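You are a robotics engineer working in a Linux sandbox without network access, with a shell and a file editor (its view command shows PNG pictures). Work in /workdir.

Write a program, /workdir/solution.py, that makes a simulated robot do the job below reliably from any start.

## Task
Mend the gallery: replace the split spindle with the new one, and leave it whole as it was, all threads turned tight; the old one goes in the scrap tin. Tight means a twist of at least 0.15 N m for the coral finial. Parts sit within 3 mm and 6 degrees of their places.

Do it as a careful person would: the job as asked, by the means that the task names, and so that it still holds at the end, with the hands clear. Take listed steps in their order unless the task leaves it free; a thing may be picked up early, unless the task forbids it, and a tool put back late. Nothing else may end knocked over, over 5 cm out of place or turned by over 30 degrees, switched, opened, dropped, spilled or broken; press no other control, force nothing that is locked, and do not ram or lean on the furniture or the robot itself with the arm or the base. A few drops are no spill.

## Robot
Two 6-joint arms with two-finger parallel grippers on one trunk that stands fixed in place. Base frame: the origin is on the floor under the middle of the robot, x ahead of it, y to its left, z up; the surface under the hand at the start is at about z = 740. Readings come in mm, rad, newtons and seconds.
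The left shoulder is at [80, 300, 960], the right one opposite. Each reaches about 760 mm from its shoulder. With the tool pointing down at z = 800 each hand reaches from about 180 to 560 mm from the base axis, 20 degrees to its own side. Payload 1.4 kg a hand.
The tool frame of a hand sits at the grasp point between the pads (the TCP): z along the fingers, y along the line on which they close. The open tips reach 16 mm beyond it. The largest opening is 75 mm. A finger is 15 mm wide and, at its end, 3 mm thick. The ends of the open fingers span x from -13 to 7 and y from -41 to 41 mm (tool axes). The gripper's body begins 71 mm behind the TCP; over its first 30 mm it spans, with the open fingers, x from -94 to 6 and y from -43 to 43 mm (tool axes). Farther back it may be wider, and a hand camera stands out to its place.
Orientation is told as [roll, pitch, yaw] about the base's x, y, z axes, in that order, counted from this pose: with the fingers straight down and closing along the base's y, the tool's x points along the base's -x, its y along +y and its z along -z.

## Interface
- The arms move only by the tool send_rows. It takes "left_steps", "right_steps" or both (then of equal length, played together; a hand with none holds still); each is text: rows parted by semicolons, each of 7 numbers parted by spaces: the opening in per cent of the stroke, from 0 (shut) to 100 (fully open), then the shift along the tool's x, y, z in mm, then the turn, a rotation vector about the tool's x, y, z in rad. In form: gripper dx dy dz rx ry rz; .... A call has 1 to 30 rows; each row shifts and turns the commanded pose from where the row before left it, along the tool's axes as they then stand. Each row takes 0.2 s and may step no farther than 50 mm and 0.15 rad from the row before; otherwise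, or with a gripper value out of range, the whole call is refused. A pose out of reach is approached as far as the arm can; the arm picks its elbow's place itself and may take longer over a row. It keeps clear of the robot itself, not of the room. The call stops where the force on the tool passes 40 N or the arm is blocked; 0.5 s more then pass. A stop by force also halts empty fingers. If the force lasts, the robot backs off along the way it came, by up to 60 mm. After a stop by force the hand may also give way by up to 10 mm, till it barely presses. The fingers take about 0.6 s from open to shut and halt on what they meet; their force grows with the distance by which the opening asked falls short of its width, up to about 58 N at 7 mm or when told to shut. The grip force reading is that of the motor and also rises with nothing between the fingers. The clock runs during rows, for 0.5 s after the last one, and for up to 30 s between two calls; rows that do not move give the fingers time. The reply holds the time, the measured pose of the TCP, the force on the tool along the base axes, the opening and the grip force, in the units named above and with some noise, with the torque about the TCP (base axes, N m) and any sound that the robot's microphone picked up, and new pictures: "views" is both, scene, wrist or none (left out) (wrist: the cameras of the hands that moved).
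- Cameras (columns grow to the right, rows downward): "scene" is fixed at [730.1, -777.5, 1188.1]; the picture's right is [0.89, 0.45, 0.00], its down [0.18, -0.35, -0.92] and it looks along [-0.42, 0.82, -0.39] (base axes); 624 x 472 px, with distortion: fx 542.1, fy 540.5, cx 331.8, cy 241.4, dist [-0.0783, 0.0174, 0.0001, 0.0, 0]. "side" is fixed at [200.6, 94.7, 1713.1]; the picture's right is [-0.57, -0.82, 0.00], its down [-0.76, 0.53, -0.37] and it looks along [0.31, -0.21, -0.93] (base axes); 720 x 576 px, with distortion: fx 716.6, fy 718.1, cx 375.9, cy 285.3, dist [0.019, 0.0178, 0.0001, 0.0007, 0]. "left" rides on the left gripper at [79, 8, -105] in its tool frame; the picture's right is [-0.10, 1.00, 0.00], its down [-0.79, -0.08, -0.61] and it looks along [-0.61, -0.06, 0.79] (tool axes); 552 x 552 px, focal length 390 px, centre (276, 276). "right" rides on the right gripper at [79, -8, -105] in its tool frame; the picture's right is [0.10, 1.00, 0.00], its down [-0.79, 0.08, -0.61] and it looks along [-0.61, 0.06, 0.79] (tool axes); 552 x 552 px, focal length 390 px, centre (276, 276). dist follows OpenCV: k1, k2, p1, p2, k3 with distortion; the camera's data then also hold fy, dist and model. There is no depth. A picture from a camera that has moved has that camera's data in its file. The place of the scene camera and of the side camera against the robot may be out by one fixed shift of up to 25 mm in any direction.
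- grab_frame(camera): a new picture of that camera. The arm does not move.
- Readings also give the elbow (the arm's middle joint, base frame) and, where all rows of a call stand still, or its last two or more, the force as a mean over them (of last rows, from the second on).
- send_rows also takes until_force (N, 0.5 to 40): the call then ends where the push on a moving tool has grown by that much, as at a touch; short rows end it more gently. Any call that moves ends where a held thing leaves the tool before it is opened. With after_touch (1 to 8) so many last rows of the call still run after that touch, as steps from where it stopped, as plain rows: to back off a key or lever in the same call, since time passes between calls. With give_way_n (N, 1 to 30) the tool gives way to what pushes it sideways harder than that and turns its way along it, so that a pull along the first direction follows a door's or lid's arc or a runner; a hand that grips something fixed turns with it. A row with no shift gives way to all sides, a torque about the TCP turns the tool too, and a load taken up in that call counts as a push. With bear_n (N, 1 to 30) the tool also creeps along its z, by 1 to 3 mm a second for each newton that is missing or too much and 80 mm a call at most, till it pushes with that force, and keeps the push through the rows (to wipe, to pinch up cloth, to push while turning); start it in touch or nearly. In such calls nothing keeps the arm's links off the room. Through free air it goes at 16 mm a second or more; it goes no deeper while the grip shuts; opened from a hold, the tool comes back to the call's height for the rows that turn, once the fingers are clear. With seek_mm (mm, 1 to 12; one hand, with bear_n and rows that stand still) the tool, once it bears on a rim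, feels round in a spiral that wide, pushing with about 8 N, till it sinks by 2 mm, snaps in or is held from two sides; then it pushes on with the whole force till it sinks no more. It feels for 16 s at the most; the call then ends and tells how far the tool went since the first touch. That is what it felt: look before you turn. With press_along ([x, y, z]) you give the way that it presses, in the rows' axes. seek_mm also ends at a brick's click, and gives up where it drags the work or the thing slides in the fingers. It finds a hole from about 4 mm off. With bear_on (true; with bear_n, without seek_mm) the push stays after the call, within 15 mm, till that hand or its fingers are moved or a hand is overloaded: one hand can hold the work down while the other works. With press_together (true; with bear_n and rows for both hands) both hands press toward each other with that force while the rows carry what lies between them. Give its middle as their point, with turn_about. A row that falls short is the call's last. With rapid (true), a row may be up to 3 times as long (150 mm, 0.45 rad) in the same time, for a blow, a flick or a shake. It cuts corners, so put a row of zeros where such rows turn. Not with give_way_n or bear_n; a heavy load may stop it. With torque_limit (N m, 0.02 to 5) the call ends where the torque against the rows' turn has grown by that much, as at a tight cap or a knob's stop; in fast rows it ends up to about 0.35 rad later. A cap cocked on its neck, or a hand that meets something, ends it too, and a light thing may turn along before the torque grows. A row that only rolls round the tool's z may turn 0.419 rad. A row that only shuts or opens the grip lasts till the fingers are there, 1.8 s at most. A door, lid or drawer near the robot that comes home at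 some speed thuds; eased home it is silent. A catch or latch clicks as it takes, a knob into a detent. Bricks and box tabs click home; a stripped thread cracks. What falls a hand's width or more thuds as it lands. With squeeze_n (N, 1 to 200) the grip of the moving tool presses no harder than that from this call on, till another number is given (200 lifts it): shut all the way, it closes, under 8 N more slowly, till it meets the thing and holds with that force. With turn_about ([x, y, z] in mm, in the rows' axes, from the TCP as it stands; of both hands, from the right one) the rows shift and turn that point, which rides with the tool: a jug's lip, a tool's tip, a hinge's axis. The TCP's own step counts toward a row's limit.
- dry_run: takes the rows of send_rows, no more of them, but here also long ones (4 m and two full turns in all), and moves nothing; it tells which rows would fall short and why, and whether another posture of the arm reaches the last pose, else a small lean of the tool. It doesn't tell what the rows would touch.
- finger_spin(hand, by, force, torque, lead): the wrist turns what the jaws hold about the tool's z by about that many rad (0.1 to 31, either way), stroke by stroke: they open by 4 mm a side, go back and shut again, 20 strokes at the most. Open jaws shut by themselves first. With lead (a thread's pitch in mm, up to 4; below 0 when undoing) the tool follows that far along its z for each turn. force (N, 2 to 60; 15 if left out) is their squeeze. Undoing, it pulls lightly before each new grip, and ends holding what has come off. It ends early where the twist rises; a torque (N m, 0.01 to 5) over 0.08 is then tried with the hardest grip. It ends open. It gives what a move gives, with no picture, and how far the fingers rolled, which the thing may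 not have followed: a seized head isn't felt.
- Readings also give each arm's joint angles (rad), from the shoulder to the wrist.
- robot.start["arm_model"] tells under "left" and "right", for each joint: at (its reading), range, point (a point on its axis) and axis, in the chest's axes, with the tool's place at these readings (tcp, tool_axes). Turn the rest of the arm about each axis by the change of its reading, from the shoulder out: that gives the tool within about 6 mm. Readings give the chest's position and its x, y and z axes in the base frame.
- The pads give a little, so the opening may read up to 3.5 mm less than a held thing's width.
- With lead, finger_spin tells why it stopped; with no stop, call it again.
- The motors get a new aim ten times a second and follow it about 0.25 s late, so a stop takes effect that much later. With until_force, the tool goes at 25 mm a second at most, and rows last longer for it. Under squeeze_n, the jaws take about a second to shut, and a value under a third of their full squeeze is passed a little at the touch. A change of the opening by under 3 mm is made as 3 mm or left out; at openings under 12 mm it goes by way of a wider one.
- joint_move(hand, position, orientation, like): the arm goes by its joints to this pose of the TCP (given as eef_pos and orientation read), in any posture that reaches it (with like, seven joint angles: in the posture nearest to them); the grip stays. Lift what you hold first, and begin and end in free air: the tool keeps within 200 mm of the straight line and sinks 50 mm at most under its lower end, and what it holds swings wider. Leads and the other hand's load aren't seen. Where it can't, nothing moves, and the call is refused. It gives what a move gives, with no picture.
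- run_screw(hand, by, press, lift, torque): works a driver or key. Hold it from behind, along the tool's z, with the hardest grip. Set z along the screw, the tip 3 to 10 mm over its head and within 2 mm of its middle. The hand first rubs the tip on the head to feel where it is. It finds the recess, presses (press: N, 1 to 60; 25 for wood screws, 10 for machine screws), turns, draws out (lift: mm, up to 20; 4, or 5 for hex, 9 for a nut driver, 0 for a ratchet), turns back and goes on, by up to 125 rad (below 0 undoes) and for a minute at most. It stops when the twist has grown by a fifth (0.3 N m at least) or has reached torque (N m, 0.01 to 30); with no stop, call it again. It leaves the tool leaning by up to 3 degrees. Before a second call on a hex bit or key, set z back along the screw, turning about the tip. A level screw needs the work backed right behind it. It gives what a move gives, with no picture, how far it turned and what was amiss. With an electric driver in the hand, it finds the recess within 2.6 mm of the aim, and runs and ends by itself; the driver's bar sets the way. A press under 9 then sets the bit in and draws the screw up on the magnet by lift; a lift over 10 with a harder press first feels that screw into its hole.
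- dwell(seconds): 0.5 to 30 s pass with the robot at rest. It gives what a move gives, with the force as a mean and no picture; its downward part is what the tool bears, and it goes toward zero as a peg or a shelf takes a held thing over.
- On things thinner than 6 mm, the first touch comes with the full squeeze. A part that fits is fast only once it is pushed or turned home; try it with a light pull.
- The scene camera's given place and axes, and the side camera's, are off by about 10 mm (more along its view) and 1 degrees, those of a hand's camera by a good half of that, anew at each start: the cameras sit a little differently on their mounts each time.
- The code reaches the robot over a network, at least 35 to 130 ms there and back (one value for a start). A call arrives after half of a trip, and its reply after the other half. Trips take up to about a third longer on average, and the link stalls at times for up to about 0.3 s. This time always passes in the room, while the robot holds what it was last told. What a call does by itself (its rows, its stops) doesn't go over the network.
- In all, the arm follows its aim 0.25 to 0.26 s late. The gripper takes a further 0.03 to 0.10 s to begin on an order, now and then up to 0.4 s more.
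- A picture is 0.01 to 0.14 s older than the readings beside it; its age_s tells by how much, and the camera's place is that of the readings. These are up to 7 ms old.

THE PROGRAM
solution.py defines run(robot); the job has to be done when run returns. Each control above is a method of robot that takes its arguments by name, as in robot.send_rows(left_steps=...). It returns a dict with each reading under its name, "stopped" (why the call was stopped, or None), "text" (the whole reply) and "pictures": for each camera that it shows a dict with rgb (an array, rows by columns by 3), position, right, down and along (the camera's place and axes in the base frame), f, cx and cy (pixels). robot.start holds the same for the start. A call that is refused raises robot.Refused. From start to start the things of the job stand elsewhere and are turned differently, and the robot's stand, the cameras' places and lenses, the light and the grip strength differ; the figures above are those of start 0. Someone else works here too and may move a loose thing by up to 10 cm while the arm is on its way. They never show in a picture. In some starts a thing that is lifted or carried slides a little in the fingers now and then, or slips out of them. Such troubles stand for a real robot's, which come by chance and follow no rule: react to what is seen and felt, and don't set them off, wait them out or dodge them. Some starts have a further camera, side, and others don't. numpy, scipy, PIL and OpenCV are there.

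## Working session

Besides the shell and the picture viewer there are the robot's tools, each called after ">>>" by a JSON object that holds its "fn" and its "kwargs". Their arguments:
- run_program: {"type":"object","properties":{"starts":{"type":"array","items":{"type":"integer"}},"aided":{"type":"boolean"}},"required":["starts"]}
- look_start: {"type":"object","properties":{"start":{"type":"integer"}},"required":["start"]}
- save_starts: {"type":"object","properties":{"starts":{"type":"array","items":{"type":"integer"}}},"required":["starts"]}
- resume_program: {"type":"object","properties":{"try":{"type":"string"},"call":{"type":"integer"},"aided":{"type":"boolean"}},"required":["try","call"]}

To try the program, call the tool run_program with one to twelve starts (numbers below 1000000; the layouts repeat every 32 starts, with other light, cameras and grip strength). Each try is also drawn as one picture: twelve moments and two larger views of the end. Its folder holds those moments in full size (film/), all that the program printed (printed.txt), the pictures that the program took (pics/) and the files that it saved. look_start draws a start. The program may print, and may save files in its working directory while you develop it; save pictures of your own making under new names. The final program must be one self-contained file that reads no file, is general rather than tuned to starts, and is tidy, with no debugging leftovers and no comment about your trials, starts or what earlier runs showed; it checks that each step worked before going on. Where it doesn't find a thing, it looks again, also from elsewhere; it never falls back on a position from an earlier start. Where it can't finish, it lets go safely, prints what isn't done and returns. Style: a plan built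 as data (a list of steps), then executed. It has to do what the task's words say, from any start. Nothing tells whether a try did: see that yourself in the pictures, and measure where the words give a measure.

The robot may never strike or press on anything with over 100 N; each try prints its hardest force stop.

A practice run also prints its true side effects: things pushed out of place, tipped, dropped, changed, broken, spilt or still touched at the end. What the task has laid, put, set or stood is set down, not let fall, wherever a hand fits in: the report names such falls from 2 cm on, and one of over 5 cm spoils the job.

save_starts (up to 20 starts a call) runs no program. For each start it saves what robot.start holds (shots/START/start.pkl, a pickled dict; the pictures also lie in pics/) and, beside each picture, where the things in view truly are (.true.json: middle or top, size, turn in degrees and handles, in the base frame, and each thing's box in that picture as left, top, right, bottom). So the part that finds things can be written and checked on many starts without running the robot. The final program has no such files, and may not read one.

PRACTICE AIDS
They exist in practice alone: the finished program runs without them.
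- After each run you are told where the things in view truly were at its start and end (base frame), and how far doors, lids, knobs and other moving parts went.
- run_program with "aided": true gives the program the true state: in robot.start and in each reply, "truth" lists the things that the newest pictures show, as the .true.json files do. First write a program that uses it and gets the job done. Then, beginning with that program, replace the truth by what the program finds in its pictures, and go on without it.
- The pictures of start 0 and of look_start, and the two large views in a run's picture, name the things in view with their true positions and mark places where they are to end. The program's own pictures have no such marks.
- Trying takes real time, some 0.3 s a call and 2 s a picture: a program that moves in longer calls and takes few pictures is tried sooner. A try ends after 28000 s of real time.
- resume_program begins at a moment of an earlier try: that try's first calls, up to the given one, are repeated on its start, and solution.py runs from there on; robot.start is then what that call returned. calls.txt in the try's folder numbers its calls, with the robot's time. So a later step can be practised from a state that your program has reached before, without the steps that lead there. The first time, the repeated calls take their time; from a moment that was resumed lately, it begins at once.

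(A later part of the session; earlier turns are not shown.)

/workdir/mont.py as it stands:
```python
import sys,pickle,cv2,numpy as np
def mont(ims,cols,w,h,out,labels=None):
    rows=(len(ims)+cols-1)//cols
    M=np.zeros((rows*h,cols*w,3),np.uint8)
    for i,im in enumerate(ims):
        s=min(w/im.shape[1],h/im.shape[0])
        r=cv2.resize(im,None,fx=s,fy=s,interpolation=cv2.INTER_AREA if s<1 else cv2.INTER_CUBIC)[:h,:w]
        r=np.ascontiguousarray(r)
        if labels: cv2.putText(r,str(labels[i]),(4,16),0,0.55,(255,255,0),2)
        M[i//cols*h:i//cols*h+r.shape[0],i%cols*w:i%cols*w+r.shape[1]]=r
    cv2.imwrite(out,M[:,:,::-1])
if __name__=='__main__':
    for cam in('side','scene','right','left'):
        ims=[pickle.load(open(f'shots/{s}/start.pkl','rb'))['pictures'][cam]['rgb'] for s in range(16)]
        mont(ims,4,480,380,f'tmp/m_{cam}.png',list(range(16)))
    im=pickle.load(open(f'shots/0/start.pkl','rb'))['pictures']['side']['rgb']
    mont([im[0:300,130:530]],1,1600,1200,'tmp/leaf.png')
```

```bash
cd /workdir; cat src/b_things.py; cat dev/wrap.py; cat dev/full.py
```

```text
# ---------------------------------------------------------------- the things of the job

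BOARD_HEIGHT = 752
BASE_TOP, POST_TOP, STUD_TOP = 40, 100, 140
POSTS, SOCKETS = (-140, 140), (-90, -45, 0, 45, 90)
RACK_HOLES = [(220, -20), (265, -20), (310, -20), (355, -20), (220, 40), (265, 40), (310, 40)]

POST = Lathe([(11, 0), (11, 12), (7, 16), (10.4, 30), (7, 44), (11, 48), (11, 60)], 'teal')
STUD = Lathe([(3, POST_TOP), (3, STUD_TOP - 1.5), (1.7, STUD_TOP)], 'steel')
TURNING = [(3, 0), (4, 1.5), (4, 10), (7.5, 10), (7.5, 16), (5.2, 19), (8, 34), (8, 46),
           (5.2, 60.7), (7.5, 63.8), (7.5, 70), (4, 70), (4, 78.5), (3, 80)]


@dataclass(eq=False)
class Kind:
    solid: object
    grip_height: float = 0.0    # of the pads over the part's foot; 0: pinched with the very tips
    entry: float = STUD_TOP     # the height at which the foot meets the stud or the socket
    holes: tuple = ()           # along x, as they show on top
    other_grips: tuple = ()     # heights at which it can also be gripped when it lies in a tight place

    @property
    def round(self):
        return isinstance(self.solid, Lathe)

    @property
    def width(self):
        return 2 * self.solid.high[1]

    @property
    def middle(self):
        return (self.solid.low + self.solid.high) / 2

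    @property
    def stances(self):
        """The ways to rest on a level surface, with the middle over the origin."""
        if not self.round:
            return turn(z=np.arange(-60, 61, 3))
        lying = shift(z=self.width / 2) @ turn(z=np.arange(0, 360, 10)) @ turn(y=90) @ shift(*-self.middle)
        return [SAME, *lying] if self.solid.high[2] > self.width else [SAME]

    @property
    def plain_to_see(self):
        """Which of its shifts and turns in the fingers their own camera can tell (z: the line of sight)."""
        if not self.round:
            return 0, 1, 0, 1, 0, 1
        return 1 if self.grip_height else (1, 1, 0, 0, 0.3, 0)

    @property
    def headroom(self):
        """How far the open fingers rise to be clear of the part."""
        return self.solid.high[2] - self.grip_height + 22


FINIAL = Kind(Lathe([(8, 0), (8, 2.5), (6.5, 6), (7.9, 13.4), (12.4, 17), (12.4, 26), (4, 34)], 'coral'), 21.5,
              other_grips=(3,))
COLLAR = Kind(Lathe([(11.7, 0), (11.7, 4.1), (7.8, 7)], 'brass'))
CAP = Kind(Hull([(x * (159.8 - inset), y * (13.9 - inset), z) for x in (1, -1) for y in (1, -1)
                 for inset, z in ((1.4, 0), (0, 1.4), (0, 7.5), (1.4, 8.9))], 'oak'), 7.0, holes=POSTS)
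RAIL = Kind(box((-156, 156), (-11, 11), (0, 14), 'teal'), 13.5, holes=POSTS)
SPINDLE = Kind(Lathe(TURNING, 'cream'), 42.0, BASE_TOP, other_grips=(13, 67))
SPLIT_SPINDLE = Kind(Lathe(TURNING, 'brown'), 42.0, BASE_TOP, other_grips=(13, 67))
TIN = Kind(Hull([(x * (65 - inset), y * (49 + inset), z) for x in (1, -1) for y in (1, -1)
                 for inset in (0, 6) for z in (0, 24)], 'steel'))
TIN_FLOOR = 4
TIN_SHELL = ([(box((-65, 65), (-55, 55), (0, TIN_FLOOR), 'steel'), SAME)]
             + [(box((-1, 1), (-55, 55), (0, 24), 'steel'), shift(x)) for x in (-64, 64)]
             + [(box((-65, 65), (-1, 1), (0, 24), 'steel'), shift(0, y)) for y in (-54, 54)])


def hole(radius):
    return Lathe([(radius, 0), (radius, 0.05)], 'dark')


GALLERY = ([(box((-160, 160), (-95, 25), (20, BASE_TOP), 'teal'), SAME)]
           + [(POST, shift(x, 0, BASE_TOP)) for x in POSTS])
BOARD = ([(box((-429.6, 429.6), (-234.5, 104.4), (-12, -0.2), 'wood'), SAME),
          (box((200, 375), (-40, 60), (0, 14), 'wood'), SAME)]
         + [(box((-5, 5), (-221, -125), (0, 8), 'wood'), shift(x)) for x in (-100, 100)]
         + [(hole(4.25), shift(x, y, 14)) for x, y in RACK_HOLES])
FITTINGS = ([(box((-148.5, 148.5), (-86, 16), (0, 20), 'oak'), SAME)]
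            + [(STUD, shift(x)) for x in POSTS]
            + [(box((-7, 7), (-7, 7), (0, 12), 'wood'), shift(x, y))
               for x in (230, 300) for y in (-105, -175)])
SURROUNDS = [(box((-900, 900), (-300, 600), (-200, -12), 'none'), SAME),
             (Hull([(x, y, z) for x in (-300, 300) for y, z in ((120, -12), (180, 270), (400, -12))],
                   'none'), SAME)]

# The robot's slab, pole and shoulders, in its own frame.
TRUNK = ([(box((-150, 174), (-440, 440), (780, 859), 'none'), SAME)]
         + [(Lathe([(38, 850), (38, 1300)], 'none'), shift(x, y)) for x, y in ((0, 0), (80, 300), (80, -300))])

# The hand, in the tool frame. A finger's sections are (z, x of its far edge, thickness).
FINGER = [(15.8, -4.2, 2.8), (9.5, -10.8, 3.1), (-9.35, -25, 6.9), (-35, -40, 17), (-70, -60, 31)]
FINGER_EDGE = 6.5
FINGER_PIECES = {
    side: [Hull([(x, side * y, z) for z, far, thick in sections
                 for x, y in ((FINGER_EDGE, 0), (FINGER_EDGE, thick), (far, 0), (far, 2))], 'hand')
           for sections in (FINGER[:3], FINGER[2:4], FINGER[3:])] for side in (1, -1)}
PALM = box((-94, 10), (-70, 70), (-130, -50), 'hand')
PAD = (-1, 0, 6)
STROKE = 75


def finger_shapes(opening, pieces=3):
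    return [(piece, shift(y=side * opening / 2))
            for side in (1, -1) for piece in FINGER_PIECES[side][:pieces]]


def finger_balls(opening):
    depth, far, thick = np.array(FINGER[::-1]).T
    return np.array([(x, side * (opening / 2 + y), z, 0)
                     for z in (15.8, 9.5, 0, -9, -22, -35, -50) for side in (1, -1)
                     for x in np.linspace(FINGER_EDGE, np.interp(z, depth, far), 2 if z > 5 else 3)
                     for y in (0, np.interp(z, depth, thick))])


HAND_BALLS = np.array([(x, y, -63, 15) for x in (-4, -30, -56, -82) for y in (-48, -24, 0, 24, 48)]
                      + [(-44, 0, -100, 38), (-44, 0, -166, 75)]
                      + [(15, 0, -108, 14), (45, 0, -108, 16), (84, 0, -111, 26)], float)


"""dev harness: logs, overlays, checkpoints"""
import sys,os,pickle,time,glob,types,traceback
import numpy as np,cv2
np.set_printoptions(precision=2,suppress=True,linewidth=220)
def load():
    m=types.ModuleType('mend');sys.modules['mend']=m
    for f in sorted(glob.glob('/workdir/src/*.py')): exec(compile(open(f).read(),f,'exec'),m.__dict__)
    return m
m=load()
LOG=None;S=types.SimpleNamespace(calls=0,pic=0,t=0,truth=None,real=time.time())
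def log(*a):
    if LOG: print(f'[{S.calls} {S.t:.0f}s {time.time()-S.real:.0f}r]',*a,file=LOG,flush=True)
m.log=log
def six(M): return m.untwist(M)*[1,1,1,57.3,57.3,57.3]
LAST={}
def changes(tr):
    if not hasattr(S,'G'):
        import json,re
        n=int(re.search(r'start(\d+)',os.getcwd()).group(1))%32
        c=[t for f in glob.glob(f'/workdir/shots/{n}/pics/*.true.json') for t in json.load(open(f))['things'] if t['name']=='oak capping strip'][0]
        S.G=m.inv(m.shift(*c['centre'][:2],752)@m.turn(z=c['yaw']));S.yaw=c['yaw']
    for t in tr:
        if 'centre' not in t or 'tilt' not in t or not any(k in t['name'] for k in('spindle','rail','strip','collar','finial','dresser','tin','board')): continue
        v=np.r_[m.carry(S.G,t['centre']),t['tilt'],t.get('yaw',0)*('finial' in t['name'])/3];L=LAST.setdefault(t['name'],[])
        if 'finial' in t['name'] or 'collar' in t['name'] or t['name']=='spindle': L=LAST.setdefault((t['name'],round(v[0]/45),round(v[1]/45)),[])
        if not any(abs(v-w).max()<1.1 for w in L[-1:]):
            L.append(v)
            if S.t>30: log('  TRUE',t['name'],v[:3].round(0),'tilt',t['tilt'],'yaw',t.get('yaw',0)-S.yaw)
class Robot:
    def __init__(s,r): s.r=r;s.start=r.start;s.Refused=r.Refused
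    def __getattr__(s,n):
        if n.startswith('__'): raise AttributeError(n)
        def f(**k):
            r=getattr(s.r,n)(**k);S.calls+=1;S.t=r.get('time',S.t)
            if 'truth' in r and r.get('pictures'): S.truth=r['truth'];changes(r['truth'])
            ex=[l for l in r['text'].split('\n') if not l.startswith(('left_','right_','time','chest','taken','left joints','right joints'))and l.strip()]
            if r['stopped'] or ex: log('   !!',n,r['stopped'],ex)
            return r
        return f
def patch():
    V=m.View;init,fit=V.__init__,V.fit
    def i(s,p):
        init(s,p);S.pic+=1;s.id=S.pic;s.k=0;cv2.imwrite(f'v{s.id:03d}.png',s.rgb[:,:,::-1])
    def f(s,shapes,frame,cov,others,pitch=3,breadth=1.):
        r=fit(s,shapes,frame,cov,others,pitch,breadth)
        P=s.outline(shapes,r.pose,others,pitch)[0]
        with open('fits.pkl','ab') as o: pickle.dump((s.id,s.k,s.pixels(m.carry(r.pose,P)).astype(np.float32)),o)
        s.k+=1
        log(f'  fit v{s.id}',shapes[0][0].paint,len(shapes),f'share {r.share:.2f} n {r.count}','off',None if r.offset is None else r.offset*[1,1,1,57.3,57.3,57.3])
        return r
    V.__init__,V.fit=i,f
    send=m.Arm.go
    def sd(s,**k):
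        j=s.rows;r=send(s,**k);who='<'.join(x.name for x in traceback.extract_stack()[-2:-4:-1])
        A=s.pose_at(s.aim)
        log(s.side[0],who,len(j),'pad',m.carry(s.pose,m.PAD),'err',(s.pose-A)[:3,3],'F',s.read('contact_force'),s.read('ft_torque'),'op',s.read('opening'),s.read('gripper_force'),k or '')
        return r
    m.Arm.go=sd
def checkpoint(job,i):
    keep=[(a.robot,getattr(a,'view',None),a.reply) for a in job.arms]
    for a in job.arms: a.robot=None;a.view=None;a.reply={k:v for k,v in a.reply.items() if k!='pictures'}
    pickle.dump((i,job),open(f'ck{S.calls}.pkl','wb'))
    for a,k in zip(job.arms,keep): a.robot,a.view,a.reply=k
def begin(robot,resume=None):
    global LOG
    LOG=open('log.txt','w');patch();robot=Robot(robot)
    if resume:
        i,job=pickle.load(open(resume,'rb'));S.calls=int(resume.split('ck')[-1][:-4])
        for a in job.arms: a.robot=robot;a.rows=[]
    else: i,job=0,m.Job(robot)
    return i,job
def steps(job,i=0,stop=None):
    for k in range(i,len(m.PLAN) if stop is None else stop):
        a,*d=m.PLAN[k];checkpoint(job,k);log('=====',k,a,d,f'real {time.time()-S.real:.0f}');
        if not m.attempt(job.arms[0].robot,job,a,*d):
            log('GIVE UP');print('GAVE UP at',k)
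            for st in m.WAY_OUT: m.attempt(job.arms[0].robot,job,*st)
            break
    checkpoint(job,stop)
    log('===== end',f'real {time.time()-S.real:.0f} cpu {time.process_time():.0f}')
def truth(*names):
    for t in S.truth or []:
        if any(n in t['name'] for n in names): log('  TRUE',t['name'],t.get('centre'),t.get('yaw'),t.get('tilt'),t.get('foot_top_z'))
def guard(main):
    def run(robot):
        try: main(robot)
        except Exception as e: log(traceback.format_exc());print('EXC',repr(e))
    return run
import sys
sys.path.insert(0,'/workdir/dev')
from wrap import *
@guard
def run(robot):
    i,job=begin(robot)
    steps(job,i)
```

```bash
cd /workdir; cat src/a_geometry.py src/c_vision.py; cat lg.py; cat ov.py
```

```text
"""Replace the split spindle of the dresser gallery and put the gallery together again.

Lengths are in mm. Poses are 4x4 matrices in the gallery frame: its origin lies on the work
board under the middle spindle, x runs along the rail to the right, y away from the robot, z up.
Each arm learns where it truly is in that frame by fitting the outlines of the things to the
pictures of its hand camera.
"""
from dataclasses import dataclass

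import cv2
import numpy as np
from numpy.linalg import inv, norm
from scipy.spatial import ConvexHull
from scipy.spatial.transform import Rotation


class Trouble(Exception):
    """A step has not worked."""


# ---------------------------------------------------------------- poses

SAME = np.eye(4)
DOWN = np.diag([-1.0, 1.0, -1.0, 1.0])


def twist(x):
    """The poses for shifts and rotation vectors, six numbers each."""
    x = np.array(x, float)
    pose = np.tile(SAME, x.shape[:-1] + (1, 1))
    turns = Rotation.from_rotvec(x[..., 3:].reshape(-1, 3)).as_matrix()
    pose[..., :3, :3] = turns.reshape(x.shape[:-1] + (3, 3))
    pose[..., :3, 3] = x[..., :3]
    return pose


def untwist(pose):
    turns = Rotation.from_matrix(pose[..., :3, :3].reshape(-1, 3, 3)).as_rotvec()
    return np.concatenate([pose[..., :3, 3], turns.reshape(pose.shape[:-2] + (3,))], -1)


def shift(x=0, y=0, z=0):
    return twist(np.stack(np.broadcast_arrays(x, y, z, 0, 0, 0), -1))


def turn(x=0, y=0, z=0):
    """A turn by a rotation vector in degrees."""
    return twist(np.radians(np.stack(np.broadcast_arrays(0, 0, 0, x, y, z), -1)))


def carry(pose, points):
    """The points, given in the pose's own frame, as they lie in the outer frame."""
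    points = np.asarray(points, float)
    offset = pose[..., :3, 3] if points.ndim == 1 else pose[..., None, :3, 3]
    return points @ np.swapaxes(pose[..., :3, :3], -1, -2) + offset


def unit(v):
    return v / np.maximum(norm(v, axis=-1, keepdims=True), 1e-9)


def spread(mm, degrees):
    """The covariance of a pose with these standard deviations."""
    return np.diag(np.r_[np.ones(3) * mm, np.ones(3) * np.radians(degrees)] ** 2)


def bearing(direction):
    return np.degrees(np.arctan2(direction[1], direction[0]))


def lean(pose):
    """The angle between the pose's z and the vertical, in degrees."""
    return np.degrees(np.arccos(np.clip(pose[..., 2, 2], -1, 1)))


# ---------------------------------------------------------------- solids
# outline() gives rows of: point, tangent, outward direction, and 1 for a crease between two faces.
# hit() gives how far each ray runs before it meets the solid, gap() how far points lie outside it.

class Hull:
    """A convex solid."""

    def __init__(self, corners, paint):
        self.paint = paint
        corners = np.array(corners, float)
        hull = ConvexHull(corners)
        normals = hull.equations[:, :3]
        self.planes = np.unique(hull.equations.round(6), axis=0)
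        self.low, self.high = corners.min(0), corners.max(0)
        self.edges = [(*corners[np.delete(hull.simplices[i], k)], normals[i], normals[j])
                      for i, near in enumerate(hull.neighbors) for k, j in enumerate(near)
                      if i < j and normals[i] @ normals[j] < 0.9999]

    def outline(self, eye, pitch):
        rows = [np.zeros((0, 10))]
        for a, b, n, m in self.edges:
            f, g = n @ unit(eye - a), m @ unit(eye - a)
            crease = min(f, g) > 0
            if max(f, g) <= 0 or crease and (n @ m > 0.3 or min(f, g) < 0.1):
                continue
            count = max(1, int(norm(b - a) / pitch / (2 if norm(b - a) > 100 else 1)))
            outward = n + m if crease else n * abs(g) + m * abs(f)
            rows.append(np.c_[a + np.outer((np.arange(count) + 0.5) / count, b - a),
                              np.tile(np.r_[unit(b - a), unit(outward), crease], (count, 1))])
        return np.vstack(rows)

    def hit(self, eye, rays):
        slope = rays @ self.planes[:, :3].T
        t = -(self.planes @ np.r_[eye, 1]) / np.where(abs(slope) < 1e-9, 1e-9, slope)
        near = np.where(slope <= -1e-9, t, -np.inf).max(1)
        far = np.where(slope > -1e-9, t, np.inf).min(1)
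        return np.where((near < far) & (near > 0), near, np.inf)

    def gap(self, points):
        return (points @ self.planes[:, :3].T + self.planes[:, 3]).max(-1)


def box(xs, ys, zs, paint):
    return Hull([(x, y, z) for x in xs for y in ys for z in zs], paint)


class Lathe:
    """A solid turned about its z, from a profile of (radius, height) that runs upward."""

    def __init__(self, profile, paint):
        self.paint = paint
        self.profile = np.array([(0, profile[0][1]), *profile, (0, profile[-1][1])], float)
        along = unit(np.diff(self.profile, axis=0))
        self.normals = np.c_[along[:, 1], -along[:, 0]]
        radius = self.profile[:, 0].max()
        self.low = np.array([-radius, -radius, profile[0][1]])
        self.high = np.array([radius, radius, profile[-1][1]])

    def outline(self, eye, pitch):
        away, bearing = np.hypot(*eye[:2]) + 1e-9, np.arctan2(eye[1], eye[0])

        def spun(section, angles):
            r, z = np.atleast_2d(section).T
            angles = angles + bearing
            return np.column_stack(np.broadcast_arrays(r * np.cos(angles), r * np.sin(angles), z))

        rows = [np.zeros((0, 10))]
        for a, b, n in zip(self.profile, self.profile[1:], self.normals):
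            level, count = n @ (a - [0, eye[2]]), round(norm(b - a) / pitch)
            if count and abs(level) < abs(n[0]) * away:
                line = a + np.outer((np.arange(count) + 0.5) / count, b - a)
                for side in (1, -1):
                    angles = np.full(count, side * np.arccos(level / (n[0] * away)))
                    rows.append(np.c_[spun(line, angles), spun(unit(b - a), angles),
                                      spun(n, angles), np.zeros(count)])
        for a, n, m in zip(self.profile[1:], self.normals, self.normals[1:]):
            if n[0] * m[1] > n[1] * m[0]:
                count = max(8, int(2 * np.pi * a[0] / pitch))
                angles = (np.arange(count) + 0.5) * 2 * np.pi / count
                ring, below, above = spun(a, angles), spun(n, angles), spun(m, angles)
                f, g = ((eye - ring) * below).sum(1), ((eye - ring) * above).sum(1)
                outward = unit(below * abs(g)[:, None] + above * abs(f)[:, None])
                rows.append(np.c_[ring, spun([1, 0], angles + np.pi / 2), outward,
                                  np.zeros(count)][f * g < 0])
        return np.vstack(rows)

    def hit(self, eye, rays):
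        starts, ends = self.profile[:-1], self.profile[1:]
        low, high = np.minimum(starts, ends).T - 0.01, np.maximum(starts, ends).T + 0.01
        nr, nz = self.normals.T
        u, w = (self.normals * starts).sum(1) - nz * eye[2], -np.outer(rays[:, 2], nz)
        dd = (rays[:, :2] ** 2).sum(1, keepdims=True)
        de, ee = rays[:, :2] @ eye[:2, None], eye[:2] @ eye[:2]
        a, b, c = nr ** 2 * dd - w * w, nr ** 2 * de - u * w, nr ** 2 * ee - u * u
        a = np.where(abs(a) < 1e-12, 1e-12, a)
        square = b * b - a * c
        t = (np.multiply.outer([1, -1], np.sqrt(np.maximum(square, 0))) - b) / a
        r, z = np.sqrt(np.maximum(dd * t * t + 2 * de * t + ee, 0)), eye[2] + t * rays[:, 2:]
        met = (square > -1e-6) & (t > 0) & (r > low[0]) & (r < high[0]) & (z > low[1]) & (z < high[1])
        return np.where(met, t, np.inf).min((0, 2))

    def gap(self, points):
        r, z = norm(points[:, :2], axis=1), points[:, 2]
        radius = np.interp(z, self.profile[1:-1, 1], self.profile[1:-1, 0])
        return np.maximum(r - radius, np.maximum(self.low[2] - z, z - self.high[2]))


def moved(pose, shapes):
    """Shapes are pairs of a solid and its pose."""
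    return [(solid, pose @ own) for solid, own in shapes]


def cast(shapes, rays):
    """For rays from the origin: how far they run, and the index of the shape that they meet."""
    depth, which = np.full(len(rays), np.inf), np.full(len(rays), -1)
    for index, (solid, pose) in enumerate(shapes):
        middle, radius = carry(pose, (solid.low + solid.high) / 2), norm(solid.high - solid.low) / 2
        near = np.flatnonzero(middle @ middle - np.maximum(rays @ middle, 0) ** 2 < radius ** 2 + 1)
        if len(near):
            t = solid.hit(inv(pose)[:3, 3], rays[near] @ pose[:3, :3])
            first = t < depth[near]
            depth[near[first]], which[near[first]] = t[first], index
    return depth, which


def clearance(shapes, poses, balls, enough=30.0):
    """For each pose: how far its balls (x, y, z, radius) stay from the shapes."""
    points = carry(poses, balls[:, :3])
    gaps = np.full(points.shape[:-1], np.inf)
    for solid, pose in shapes:
        reach = abs(pose[:3, :3]) @ (solid.high - solid.low) / 2 + enough + balls[:, 3:]
        near = (abs(points - carry(pose, (solid.low + solid.high) / 2)) < reach).all(-1)
        if near.any():
            gaps[near] = np.minimum(gaps[near], solid.gap(carry(inv(pose), points[near])))
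    return np.minimum((gaps - balls[:, 3]).min(-1), enough)


# ---------------------------------------------------------------- seeing

# For each paint, the middle and the width of log(red / green) and log(blue / green).
PAINTS = {
    'teal': ((-0.65, 0.05), (0.28, 0.17)), 'wood': ((0.16, -0.31), (0.1, 0.15)),
    'oak': ((0.38, -0.55), (0.13, 0.22)), 'coral': ((0.56, -0.3), (0.17, 0.17)),
    'brass': ((0.25, -0.8), (0.15, 0.35)), 'cream': ((0.03, -0.17), (0.09, 0.1)),
    'brown': ((0.3, -0.45), (0.15, 0.2)), 'steel': ((0, 0), (0.1, 0.12)),
    'dark': ((0.2, -0.3), (0.5, 0.5)), 'hand': ((0.02, -0.03), (0.2, 0.2)),
}
DARKER_THAN = {'dark': 110, 'hand': 130}
GAZE = unit(np.array([0, -0.33, 1]))    # the middle of what the hand leaves free of a picture
SEEN = 0.42    # a thing counts as seen where this share of its outline lies on edges


def sample(image, xy):
    grid = xy.reshape(-1, xy.shape[-2], 2).astype(np.float32)
    values = cv2.remap(image, grid, None, cv2.INTER_LINEAR, borderMode=cv2.BORDER_REPLICATE)
    return values.reshape(xy.shape[:-1] + image.shape[2:])


class Fit:
    """A pose in the camera's frame, and how well the picture's edges bear it out."""

    def __init__(self, pose, offset=None, weight=None, matched=()):
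        self.pose, self.offset, self.weight = pose, offset, weight
        self.count = len(matched)
        self.share = np.sum(matched) / (self.count + 2)
        self.sure = self.share > 0.55 and self.count >= 30


class View:
    """A picture of a hand camera. Its poses and points are in the camera's frame."""

    def __init__(self, picture):
        self.rgb, self.focal = picture['rgb'], picture['f']
        axes = Rotation.from_matrix(np.c_[picture['right'], picture['down'], picture['along']])
        self.place = twist(np.r_[picture['position'], axes.as_rotvec()])
        self.centre = np.array([picture['cx'], picture['cy']]) - 0.5
        smooth = cv2.GaussianBlur(self.rgb.astype(np.float32), (0, 0), 0.6)
        self.image = smooth @ np.float32([[0.3, 0.59, 0.11], [0.6, -0.6, 0], [-0.3, -0.3, 0.6]]).T
        logs = np.log(cv2.GaussianBlur(smooth, (0, 0), 0.8) + 6)
        self.hue = logs[..., [0, 2]] - logs[..., 1:2]
        gx, gy = cv2.Sobel(self.image, -1, 1, 0) / 8, cv2.Sobel(self.image, -1, 0, 1) / 8
        xx, yy, xy = (gx * gx).sum(2), (gy * gy).sum(2), (gx * gy).sum(2)
        self.maps = {('edge', 0): np.dstack([xx - yy, 2 * xy]) / (xx + yy + 30)[..., None]}

    def map(self, name, blur=0):
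        """How much each pixel looks like a paint; for 'edge', the doubled direction of edges."""
        if (name, blur) not in self.maps:
            if blur:
                found = cv2.GaussianBlur(self.map(name), (0, 0), blur)
            else:
                middle, width = np.float32(PAINTS[name])
                found = 1 / (1 + ((((self.hue - middle) / width) ** 2).sum(2) / 2) ** 2)
                if name in DARKER_THAN:
                    found *= np.clip((DARKER_THAN[name] - self.image[..., 0]) / 50, 0, 1)
            self.maps[name, blur] = found
        return self.maps[name, blur]

    def pixels(self, points):
        return points[..., :2] / np.maximum(points[..., 2:], 1e-3) * self.focal + self.centre

    def rays(self, xy):
        return unit(np.c_[(xy - self.centre) / self.focal, np.ones(len(xy))])

    def shows(self, points):
        return (points[..., 2] > 20) & (abs(self.pixels(points) - self.centre) < self.centre - 5).all(-1)

    def outline(self, shapes, pose, others, pitch=3):
        """Points on the outline of the shapes that neither they nor the others hide."""
        rows, owner = [], []
        for index, (solid, own) in enumerate(shapes):
            eye = inv(pose @ own)[:3, 3]
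            away = max(norm(eye - (solid.low + solid.high) / 2), 100)
            found = solid.outline(eye, pitch * away / self.focal)
            rows.append(np.c_[carry(own, found[:, :3]), found[:, 3:6] @ own[:3, :3].T,
                              found[:, 6:9] @ own[:3, :3].T, found[:, 9]])
            owner += [index] * len(found)
        rows = np.vstack(rows)
        shown = self.shows(carry(pose, rows[:, :3]))
        rows, owner = rows[shown], np.array(owner, int)[shown]
        points, away = rows[:, :3], norm(carry(pose, rows[:, :3]), axis=1)
        xy = self.pixels(carry(pose, points))
        along = unit(self.pixels(carry(pose, points + 0.1 * rows[:, 3:6])) - xy)
        outward = self.pixels(carry(pose, points + 0.1 * rows[:, 6:9])) - xy
        normal = np.c_[along[:, 1], -along[:, 0]]
        normal[(outward * normal).sum(1) < 0] *= -1
        everything = moved(pose, shapes) + others
        inner_depth, inner = cast(everything, self.rays(xy - 1.5 * normal))
        outer_depth, outer = cast(everything, self.rays(xy + 3 * normal))
        paints = np.array([solid.paint for solid, _ in everything] + ['none'])
        seen = (inner == owner) & (inner_depth > away * 0.96 - 4) & (outer_depth > away * 0.94)
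        seen &= (outer != owner) | (rows[:, 9] > 0) | (outer_depth > away + 8)
        seen &= (paints[owner] != 'hand') | (paints[outer] != 'hand')
        return points[seen], normal[seen], paints[owner[seen]], paints[outer[seen]]

    def flow(self, frame, points):
        """How the pixels of points, given in the frame, move with a twist of that frame."""
        seen = carry(frame, points)
        slope = np.zeros((len(seen), 2, 3))
        slope[:, 0, 0] = slope[:, 1, 1] = self.focal / seen[:, 2]
        slope[:, :, 2] = -self.focal * seen[:, :2] / seen[:, 2:] ** 2
        slope = slope @ frame[:3, :3]
        return np.concatenate([slope, np.cross(points[:, None, :], slope)], 2)

    def support(self, xy, normal, paint, behind, blur):
        """For each row of outline pixels: how well it lies on edges, with the right paint inside."""
        xy = np.float32(xy)
        doubled = np.float32(np.c_[normal[:, 0] ** 2 - normal[:, 1] ** 2, 2 * normal.prod(1)])
        score = (sample(self.map('edge', blur), xy) * doubled).sum(2) * blur ** 0.5
        for name in set(paint):
            own, painted = paint == name, self.map(name, blur / 2)
            across = np.float32(normal[own] * (1.5 + blur / 2))
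            score[:, own] += sample(painted, xy[:, own] - across)
            score[:, own] -= sample(painted, xy[:, own] + across) * (behind[own] != name)
        return score

    def scan(self, shapes, poses):
        """How well the picture bears out the shapes in each of many poses that are turned alike."""
        points, *sides = self.outline(shapes, poses[np.argmax(unit(poses[:, :3, 3]) @ GAZE)], [], 4)
        if not len(points):
            return np.zeros(len(poses))
        seen = carry(poses, points)
        return (self.support(self.pixels(seen), *sides, 3) * self.shows(seen)).mean(1)

    def search(self, shapes, frame, cov, others):
        """The twist of the frame that lays the outline on edges and paints, coarse to fine."""
        random = np.random.default_rng(0)
        outline = self.outline(shapes, frame, others)
        if len(outline[0]) < 8:
            return np.zeros(6)
        some = random.permutation(len(outline[0]))[:300]
        points, *sides = (column[some] for column in outline)
        root = np.linalg.cholesky(cov)
        flow = (self.flow(frame, points) @ root).reshape(-1, 2, 6)
        power, modes = np.linalg.eigh(np.einsum('nij,nik->jk', flow, flow) / len(flow))
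        reach = np.sqrt(np.maximum(power, 1e-9))
        best, step, tries = np.zeros((1, 6)), np.full(6, 1.2), 1500
        for blur in (8, 4, 4, 2, 2, 1, 1):
            if blur > max(1, reach.max() / 2):
                continue
            offspring = best[random.integers(len(best), size=tries)]
            best = np.vstack([best, offspring + random.normal(size=(tries, 6)) * step @ modes.T])
            xy = (best @ flow.reshape(-1, 6).T).reshape(len(best), -1, 2) + self.pixels(carry(frame, points))
            best = best[np.argsort(0.004 * (best ** 2).sum(1) - self.support(xy, *sides, blur).mean(1))[:25]]
            step, tries = np.minimum(0.7, blur / 2 / reach), 600
        return root @ best[0]

    def nearest_edges(self, xy, normal, reach):
        """Where the picture has an edge along each normal, and how clear it is (0 to 1)."""
        steps = np.arange(-reach - 1, reach + 1.01, 0.5)
        lines = xy[:, None] + normal[:, None] * steps[:, None]
        along = np.c_[normal[:, 1], -normal[:, 0]][:, None]
        section = sum(sample(self.image, lines + side * along) for side in (-1, 0, 1)) / 3
        slope = norm(section[:, 2:] - section[:, :-2], axis=2)
        slope = cv2.GaussianBlur(slope, (5, 1), 1.0, borderType=cv2.BORDER_REPLICATE)
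        a, b, c, steps = slope[:, :-2], slope[:, 1:-1], slope[:, 2:], steps[2:-2]
        peaks = np.where((b > a) & (b >= c), b * np.exp(-1.5 * (steps / reach) ** 2), 0)
        best = np.arange(len(xy)), peaks.argmax(1)
        a, b, c, found = a[best], b[best], c[best], peaks[best] > 0
        offset = steps[best[1]] + found * 0.25 * (a - c) / np.minimum(a - 2 * b + c, -1e-6)
        return xy + normal * offset[:, None], found * b * b / (b * b + 25)

    def refine(self, shapes, frame, cov, others, pitch, offset):
        """Draw the outline onto the edges next to it."""
        prior = inv(cov)
        for reach, slack in ((4, 2.0), (3, 1.2), (2.5, 0.8)):
            pose = frame @ twist(offset)
            if reach >= 3:
                points, normal, _, _ = self.outline(shapes, pose, others, pitch)
            if len(points) < 8:
                return Fit(frame)
            edges, clear = self.nearest_edges(self.pixels(carry(pose, points)), normal, reach)
            for _ in range(4):
                placed = carry(twist(offset), points)
                miss = ((edges - self.pixels(carry(frame, placed))) * normal).sum(1)
                slope = np.einsum('ni,nij->nj', normal, self.flow(frame, placed))
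                trust = clear / (1 + (miss / slack) ** 2) ** 2
                weight = slope.T * trust @ slope
                offset = offset + np.linalg.solve(weight + prior, slope.T @ (trust * miss) - prior @ offset)
        return Fit(frame @ twist(offset), offset, weight, (abs(miss) < 1) & (clear > 0.3))

    def fit(self, shapes, frame, cov, others, pitch=3, breadth=1.0):
        """Fit shapes that ride on a frame whose pose is known to within the covariance."""
        near = self.refine(shapes, frame, cov, others, pitch, np.zeros(6))
        if near.share > 0.82:
            return near
        offset = self.search(shapes, frame, cov * breadth ** 2, others)
        return max(near, self.refine(shapes, frame, cov, others, pitch, offset), key=lambda fit: fit.share)


import sys,re,glob
# lg.py RUN from to [v]: compact log
d=glob.glob(f'/workdir/runs/*{sys.argv[1]}')[-1] if not sys.argv[1][:3].isdigit() or '_' not in sys.argv[1] else '/workdir/runs/'+sys.argv[1].replace('_','_start')
a=int(sys.argv[2]) if len(sys.argv)>2 else 0;b=int(sys.argv[3]) if len(sys.argv)>3 else 9999
v=len(sys.argv)>4
c=0
for l in open(d+'/log.txt'):
    m=re.match(r'\[(\d+) (\d+)s \d+r\](.*)',l)
    if m: c=int(m.group(1));l=f'{c} {m.group(3).strip()}'+(f' t{m.group(2)}' if '=====' in l else '')
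    if not a<=c<=b: continue
    if ' fit v' in l and not v:
        if float(re.search(r'share ([\d.]+)',l).group(1))>0.7: continue
    if 'TRUE spindle' in l and not v: continue
    l=re.sub(r'-?\d+\.\d+',lambda x:x.group(0) if abs(float(x.group(0)))<1 and len(x.group(0))<6 else f'{float(x.group(0)):.1f}',l)
    l=re.sub(r' +',' ',l).replace('[ ','[').replace(' ]',']').replace("{'rapid': True}",'R').rstrip()
    print(l[:220])
import sys,pickle,cv2,glob,numpy as np
from mont import mont
# ov.py RUN "[ids]" cols size [crop half] [raw]
def get(run,i,crop=0,raw=False,at=None):
    run=glob.glob(f'runs/{run}')[0];F=[]
    try:
        with open(run+'/fits.pkl','rb') as o:
            while 1: F.append(pickle.load(o))
    except (EOFError,FileNotFoundError): pass
    sc=4 if crop else 2
    im=cv2.resize(cv2.imread(f'{run}/v{i:03d}.png')[:,:,::-1],None,fx=sc,fy=sc,interpolation=cv2.INTER_CUBIC);c=np.array([276,276])
    for j,k,xy in F:
        if j==i and not raw:
            for p in xy: cv2.circle(im,tuple((((p+.5)*sc-.5)*16).astype(int)),16,[(0,0,255),(255,0,0),(0,255,0),(255,0,255)][k%4],-1,cv2.LINE_AA,4)
    if crop: x,y=np.clip(c-crop,0,552-2*crop)*sc;im=im[y:y+2*crop*sc,x:x+2*crop*sc]
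    return im[::-1,::-1]
if __name__=='__main__':
    ids=list(eval(sys.argv[2]));crop=int(sys.argv[5]) if len(sys.argv)>5 else 0
    runs=sys.argv[1].split(',')
    mont([get(r,i,crop,len(sys.argv)>6) for r in runs for i in ids],int(sys.argv[3]),int(sys.argv[4]),int(sys.argv[4]),'tmp/pm.png',[f'{r[9:]}:{i}' for r in runs for i in ids])
```

```bash
cd /workdir; for s in 257 259 265 269; do echo "== $s"; grep -n "TROUBLE\|!!" runs/021_start$s/log.txt | cut -c1-260 | head -14; done
```

```text
== 257
455:[174 408s 1076r] TROUBLE the left arm found no free way ['attempt', 'find_tin', 'locate', '<genexpr>', 'views_of', 'travel']
491:[181 420s 1090r] TROUBLE the left arm found no free way ['attempt', 'find_tin', 'locate', '<genexpr>', 'views_of', 'travel']
527:[188 433s 1107r] TROUBLE the left arm found no free way ['attempt', 'find_tin', 'locate', '<genexpr>', 'views_of', 'travel']
563:[195 446s 1122r] TROUBLE the left arm found no free way ['attempt', 'find_tin', 'locate', '<genexpr>', 'views_of', 'travel']
599:[202 458s 1137r] TROUBLE the left arm found no free way ['attempt', 'find_tin', 'locate', '<genexpr>', 'views_of', 'travel']
== 259
167:[69 182s 430r]    !! send_rows stopped in row 9 (right hand): the held thing left the tool; the commanded pose is now the measured one ['heard: thud', 'stopped in row 9 (right hand): the held thing left the tool; the commanded pose is now the measured one'
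168:[69 182s 430r] TROUBLE stopped in row 9 (right hand): the held thing left the tool; the commanded pose is now the measured one ['attempt', 'take_off', 'set_down', 'bring', 'travel', 'sd', 'go']
306:[102 254s 586r] TROUBLE the right arm found no free way ['attempt', 'take_off', 'part', 'locate', '<genexpr>', 'views_of', 'travel']
443:[135 329s 743r] TROUBLE the right arm found no free way ['attempt', 'take_off', 'part', 'locate', '<genexpr>', 'views_of', 'travel']
580:[168 402s 906r] TROUBLE the right arm found no free way ['attempt', 'take_off', 'part', 'locate', '<genexpr>', 'views_of', 'travel']
717:[201 476s 1015r] TROUBLE the right arm found no free way ['attempt', 'take_off', 'part', 'locate', '<genexpr>', 'views_of', 'travel']
== 265
534:[217 519s 1278r]    !! send_rows stopped in row 12 (right hand): the held thing left the tool; the commanded pose is now the measured one ['heard: thud', 'stopped in row 12 (right hand): the held thing left the tool; the commanded pose is now the measured 
535:[217 519s 1278r] TROUBLE stopped in row 12 (right hand): the held thing left the tool; the commanded pose is now the measured one ['attempt', 'put_on', 'bring', 'travel', 'sd', 'go']
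640:[232 560s 1361r] TROUBLE no hand can move the new spindle ['attempt', 'put_on', 'fetch', 'best_of']
642:[235 580s 1391r] TROUBLE no hand can move the new spindle ['attempt', 'put_on', 'fetch', 'best_of']
644:[238 594s 1418r] TROUBLE no hand can move the new spindle ['attempt', 'put_on', 'fetch', 'best_of']
646:[241 609s 1445r] TROUBLE no hand can move the new spindle ['attempt', 'put_on', 'fetch', 'best_of']
== 269
6:[1 6s 7r]    !! send_rows None ['head pan, tilt: [-0.208, 1.087]']
8:[2 10s 13r]    !! send_rows None ['head pan, tilt: [-0.208, 1.087]']
10:[3 13s 15r]    !! send_rows None ['head pan, tilt: [-0.208, 1.087]']
15:[5 18s 25r]    !! send_rows None ['head pan, tilt: [-0.208, 1.087]']
20:[7 23s 34r]    !! send_rows None ['head pan, tilt: [-0.208, 1.087]']
22:[8 26s 36r]    !! send_rows None ['head pan, tilt: [-0.208, 1.087]']
27:[10 31s 44r]    !! send_rows None ['head pan, tilt: [-0.208, 1.087]']
33:[12 35s 52r]    !! send_rows None ['head pan, tilt: [-0.208, 1.087]']
39:[14 41s 59r]    !! send_rows None ['head pan, tilt: [-0.208, 1.087]']
52:[16 47s 69r]    !! send_rows None ['head pan, tilt: [-0.208, 1.087]']
58:[18 52s 75r]    !! send_rows None ['head pan, tilt: [-0.208, 1.087]']
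64:[20 57s 91r]    !! send_rows None ['head pan, tilt: [-0.208, 1.087]']
66:[21 61s 97r]    !! send_rows None ['head pan, tilt: [-0.208, 1.087]']
73:[23 66s 114r]    !! send_rows None ['head pan, tilt: [-0.208, 1.087]']
```

```bash
cd /workdir; python3 lg.py 021_257 160 176 v | cut -c1-170 | tail -45; echo; python3 lg.py 021_259 66 102 | cut -c1-170 | grep -v "fit v" | head -50
```

```text
167 fit v64 teal 3 share 0.99 n 184 off [1.8 0.05 2.0 0.08 -0.1 0.11]
167 load rail [-0.93 -150.0 39.9 0.24 0.2 0.2] lean 0.3
168 l set_down<take_off 12 pad [-0.85 -150.4 33.1] err [-1.6 -0.29 5.8] F [-1. 0. 5.9] [0.12 0.04 -0.01] op 21.3 58.8
169 l let_go<set_down 9 pad [-1.6 -150.6 55.4] err [-0.73 -0.15 -0.29] F [0.9 -0.5 -0.2] [0. 0.03 0.] op 34.3 0.2
170 TRUE gallery rail [-3. -151. 24.] tilt 0 yaw 0.0
170 fit v65 teal 8 share 0.97 n 91 off [-0.35 1.3 -0.21 -0.13 -0.02 -0.16]
170 fit v65 wood 11 share 0.94 n 100 off [-0.51 0.53 0.54 0.03 -0.1 -0.11]
170 fit v65 teal 3 share 0.99 n 146 off [-0. -2.1 0. 0. -0. -0.24]
170 confirm rail [-1.6 -152.5 17. 0. -0. -0.24]
170 ===== 9 find_tin [] real 1060 t396
171 l travel<views_of 26 pad [-287.3 -2.7 207.2] err [-0.47 -1.1 0.33] F [-0.2 0.1 -0.2] [0.01 -0.03 -0.01] op 74.4 0.0
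172 fit v66 teal 8 share 0.85 n 70 off [-0.08 -0.78 -0.3 -0.03 -0.08 0.05]
172 fit v66 wood 11 share 0.68 n 85 off [-0.21 0.18 -0.19 -0.07 -0.08 0.1]
172 fit v66 steel 1 share 0.50 n 361 off [-0.16 -0.41 -0. -0. -0. -0.09]
172 fit v66 steel 1 share 0.06 n 165 off [-2.8 -1.8 -0.02 0.02 0.01 1.9]
172 fit v66 steel 1 share 0.01 n 162 off [0.88 -4.8 -0.06 0.01 -0. 0.54]
172 fit v66 steel 1 share 0.11 n 189 off [-3.4 -2.1 -0.02 -0. 0.01 1.8]
172 fit v66 steel 1 share 0.18 n 168 off [-2.3 -1.2 0.06 0.07 -0.07 8.3]
172 fit v66 steel 1 share 0.07 n 176 off [1.1 -5.5 -0.06 0.02 0.02 0.48]
172 fit v66 steel 1 share 0.12 n 175 off [0.33 -2.5 -0.07 0.02 0.01 1.9]
172 fit v66 steel 1 share 0.11 n 182 off [-3.0 -3.1 0.01 -0.02 -0.01 1.3]
172 fit v66 steel 1 share 0.05 n 220 off [-3.4 -1.1 -0.01 0.02 -0.04 0.37]
172 fit v66 steel 1 share 0.05 n 149 off [-1.7 -1.8 0.05 0. -0.01 0.9]
172 fit v66 steel 1 share 0.12 n 187 off [-2.1 -2.5 -0.02 0.03 -0.01 2.5]
172 fit v66 steel 1 share 0.12 n 183 off [-1.5 -2.2 -0.04 0. 0.01 1.1]
172 fit v66 steel 1 share 0.06 n 224 off [7.8 -2.2 -0.16 -0.01 0.04 -1.2]
172 spot tin [-300.2 19.6 -0. -0. -0. -0.09] 0.5
173 l travel<views_of 9 pad [-287.2 -3.9 207.7] err [-0.38 -2.3 0.79] F [0.6 -0.5 0.4] [-0.03 0. -0.03] op 74.4 0.2
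174 fit v67 teal 8 share 0.87 n 69 off [0.07 -0.7 -0.12 0.05 0.05 0.06]
174 fit v67 wood 11 share 0.66 n 85 off [-0.15 -0.16 -0. 0.03 -0.04 0.13]
174 fit v67 steel 1 share 0.50 n 361 off [-0.06 -0.33 -0. -0. -0. -0.11]
174 fit v67 steel 1 share 0.04 n 163 off [-0.59 -1.4 0.01 0.01 0.01 0.25]
174 fit v67 steel 1 share 0.07 n 164 off [1.2 -2.2 -0.06 0.02 -0. 0.59]
174 fit v67 steel 1 share 0.08 n 199 off [-3.8 -1.9 -0.05 0.01 -0.01 1.4]
174 fit v67 steel 1 share 0.27 n 178 off [-1.3 -0.78 0.02 0.08 -0.08 8.3]
174 fit v67 steel 1 share 0.01 n 149 off [-0.45 -1.3 -0.01 -0. -0. 0.09]
174 fit v67 steel 1 share 0.04 n 166 off [0.82 -5.0 -0.04 0.04 0.03 0.66]
174 fit v67 steel 1 share 0.04 n 157 off [-2.5 -2.1 -0.02 0.01 -0.01 2.1]
174 fit v67 steel 1 share 0.06 n 174 off [-8. -0.65 0.2 -0.01 -0.01 1.2]
174 fit v67 steel 1 share 0.06 n 226 off [-0.73 -0.04 0. -0.01 -0.03 -0.06]
174 fit v67 steel 1 share 0.09 n 174 off [-0.69 -4.4 -0. 0.02 0.03 -0.18]
174 fit v67 steel 1 share 0.10 n 238 off [0.06 0.72 0.06 -0.01 0. -0.67]
174 fit v67 steel 1 share 0.06 n 234 off [-3.0 -0.48 -0.03 0.01 -0.02 -0.64]
174 spot tin [-300.1 19.7 -0. -0. -0. -0.11] 0.5
174 TROUBLE the left arm found no free way ['attempt', 'find_tin', 'locate', '<genexpr>', 'views_of', 'travel']

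66 r take<fetch 1 pad [138.8 0.72 134.4] err [0.74 0.26 0.35] F [-1. 0.2 2.7] [-0.02 -0.03 0.01] op 22.1 34.0 {'squeeze_n': 200}
67 r lift<take 10 pad [140.0 0.21 163.3] err [0.29 -0.76 -2.1] F [0.1 0.6 -0.2] [-0.03 -0.04 0.04] op 22.1 34.0
68 TRUE brass collar [140. -0. 155.] tilt 0 yaw -1.0
68 load right collar [140.7 -1.3 151.8 -0.26 -0.12 0.23] lean 0.3
69 !! send_rows stopped in row 9 (right hand): the held thing left the tool; the commanded pose is now the measured one ['heard: thud', 'stopped in row 9 (right hand): th
69 TROUBLE stopped in row 9 (right hand): the held thing left the tool; the commanded pose is now the measured one ['attempt', 'take_off', 'set_down', 'bring', 'travel', 
71 r withdraw<recover 1 pad [131.8 -69.8 174.4] err [0.65 0.31 0.03] F [0.6 0.5 0.] [0. 0.03 0.01] op 40.1 0.1 {'squeeze_n': 200}
73 r travel<views_of 11 pad [130.0 -80.9 110.7] err [-0.7 0.88 0.14] F [0.1 -0.1 0.3] [-0.02 0. -0.01] op 74.9 0.1
74 TRUE brass collar [59. -39. 43.] tilt 0 yaw -70.0
74 spot right collar [131.1 -83.5 40. 0. 0. -0.] 0.1
75 r travel<views_of 12 pad [181.4 -158.9 201.4] err [2.1 -2.7 -4.0] F [0.3 -0.3 0.4] [0.02 0.03 0.01] op 74.9 0.1
76 spot right collar [132.4 -83.5 40. 0. 0. -0.] 0.1
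77 r travel<views_of 18 pad [65.4 -184.2 156.8] err [0.02 -0.55 -0.45] F [0.9 -1.4 -0.3] [0.04 0.02 -0.02] op 74.9 0.1
78 spot right collar [145.2 -83.5 40. 0. -0. 0.] 0.3
79 r travel<views_of 18 pad [160.6 -123.8 198.7] err [-0.74 1.3 0.62] F [0. 0.1 -0.4] [-0.01 0.02 -0.04] op 74.9 0.1
80 spot right collar [132. -83.5 40. 0. 0. -0.] 0.1
81 r travel<views_of 11 pad [207.8 -155.2 235.3] err [0.15 1.4 -0.03] F [0.9 1.3 1.2] [-0.03 -0.04 0.] op 74.9 0.2
82 spot right collar [133.2 -83.4 40. 0. 0. -0.] 0.1
83 r travel<views_of 14 pad [182.1 -29.3 133.5] err [0.4 0.84 -0.51] F [-0.6 0.4 0.7] [-0.02 0.01 -0.01] op 74.9 0.1
84 spot right collar [127.5 -83.5 40. -0. 0. 0.] 0.1
85 r travel<views_of 13 pad [177.6 -191.2 188.2] err [0.52 -0.74 0.04] F [0.3 -0.6 0.] [-0.02 -0.01 -0.04] op 74.9 0.0
86 spot right collar [130.9 -83.8 40. 0. 0. -0.] 0.1
87 r travel<views_of 20 pad [259.8 -145.7 162.7] err [0.08 -1.3 0.43] F [-0.1 -0.3 0.2] [0. -0.01 -0.01] op 74.9 0.0
88 spot right collar [128.5 -83.8 40. -0. 0. 0.] 0.1
89 r travel<views_of 20 pad [77.3 -139.9 263.9] err [-1.9 0.68 2.7] F [-0.7 -1.7 -1.2] [0. -0.03 0.] op 74.9 0.1
90 spot right collar [130.2 -71.2 40. 0. 0. -0.] 0.0
91 r travel<views_of 13 pad [54.1 -40.9 219.5] err [0.01 0.01 -0.11] F [1.4 1. 0.3] [0. 0.03 0.] op 74.9 0.0
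92 spot right collar [130.1 -71.3 40. 0. -0. -0.] 0.0
93 r travel<views_of 16 pad [125.0 -135.2 146.7] err [-0.17 0.96 -0.6] F [0.4 0.1 0.9] [0.01 0.03 0.01] op 74.9 0.1
94 spot right collar [130.1 -71.3 40. -0. -0. 0.] 0.0
95 r travel<views_of 18 pad [44.3 -213.6 187.6] err [0.11 0.22 -0.41] F [0.7 0. -0.2] [0.01 0.01 -0.02] op 74.9 0.0
96 spot right collar [127.5 -83.5 40. 0. -0. 0.] 0.1
97 r travel<views_of 18 pad [355.5 -104.8 165.1] err [-0.05 -0.08 0.18] F [1.2 -0.9 0.2] [0.02 0. 0.] op 74.9 0.0
98 spot right collar [130.0 -71.2 40. 0. -0. 0.] 0.0
99 r travel<views_of 17 pad [260.2 -80.5 163.3] err [-0.56 -0.88 -1.6] F [1. -0.4 0.3] [0.05 0. 0.01] op 74.9 0.1
100 spot right collar [130.1 -71.3 40. 0. -0. -0.] 0.0
101 r travel<views_of 20 pad [360.6 -224.6 174.1] err [-0.86 -0.76 -0.6] F [0.8 0.1 0.5] [-0.05 -0.01 0.02] op 74.9 0.0
102 spot right collar [129.9 -73.3 40. 0. 0. 0.] 0.1
102 TROUBLE the right arm found no free way ['attempt', 'take_off', 'part', 'locate', '<genexpr>', 'views_of', 'travel']
```

```bash
cd /workdir; grep -n "fit v" runs/021_start259/log.txt | awk '{print $1,$5}' | sed -n '55,110p' | tr '\n' ' '; python3 ov.py 021_start257 "[66]" 1 900; cp tmp/pm.png tmp/a.png;  python3 ov.py 021_start259 "range(29,38)" 3 460
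```

```text
105:[43 v18 106:[43 v18 107:[43 v18 114:[47 v19 115:[47 v19 116:[47 v19 123:[51 v20 124:[51 v20 125:[51 v20 132:[55 v21 133:[55 v21 134:[55 v21 138:[58 v22 139:[58 v22 140:[58 v22 145:[61 v23 146:[61 v23 147:[61 v23 151:[63 v24 152:[63 v24 153:[63 v24 156:[65 v25 157:[65 v25 158:[65 v25 163:[68 v26 164:[68 v26 165:[68 v26 172:[74 v27 173:[74 v27 174:[74 v27 175:[74 v27 176:[74 v27 177:[74 v27 178:[74 v27 181:[76 v28 182:[76 v28 183:[76 v28 184:[76 v28 185:[76 v28 186:[76 v28 187:[76 v28 190:[78 v29 191:[78 v29 192:[78 v29 193:[78 v29 194:[78 v29 195:[78 v29 196:[78 v29 199:[80 v30 200:[80 v30 201:[80 v30 202:[80 v30 203:[80 v30 204:[80 v30 205:[80 v30 208:[82 v31 
```

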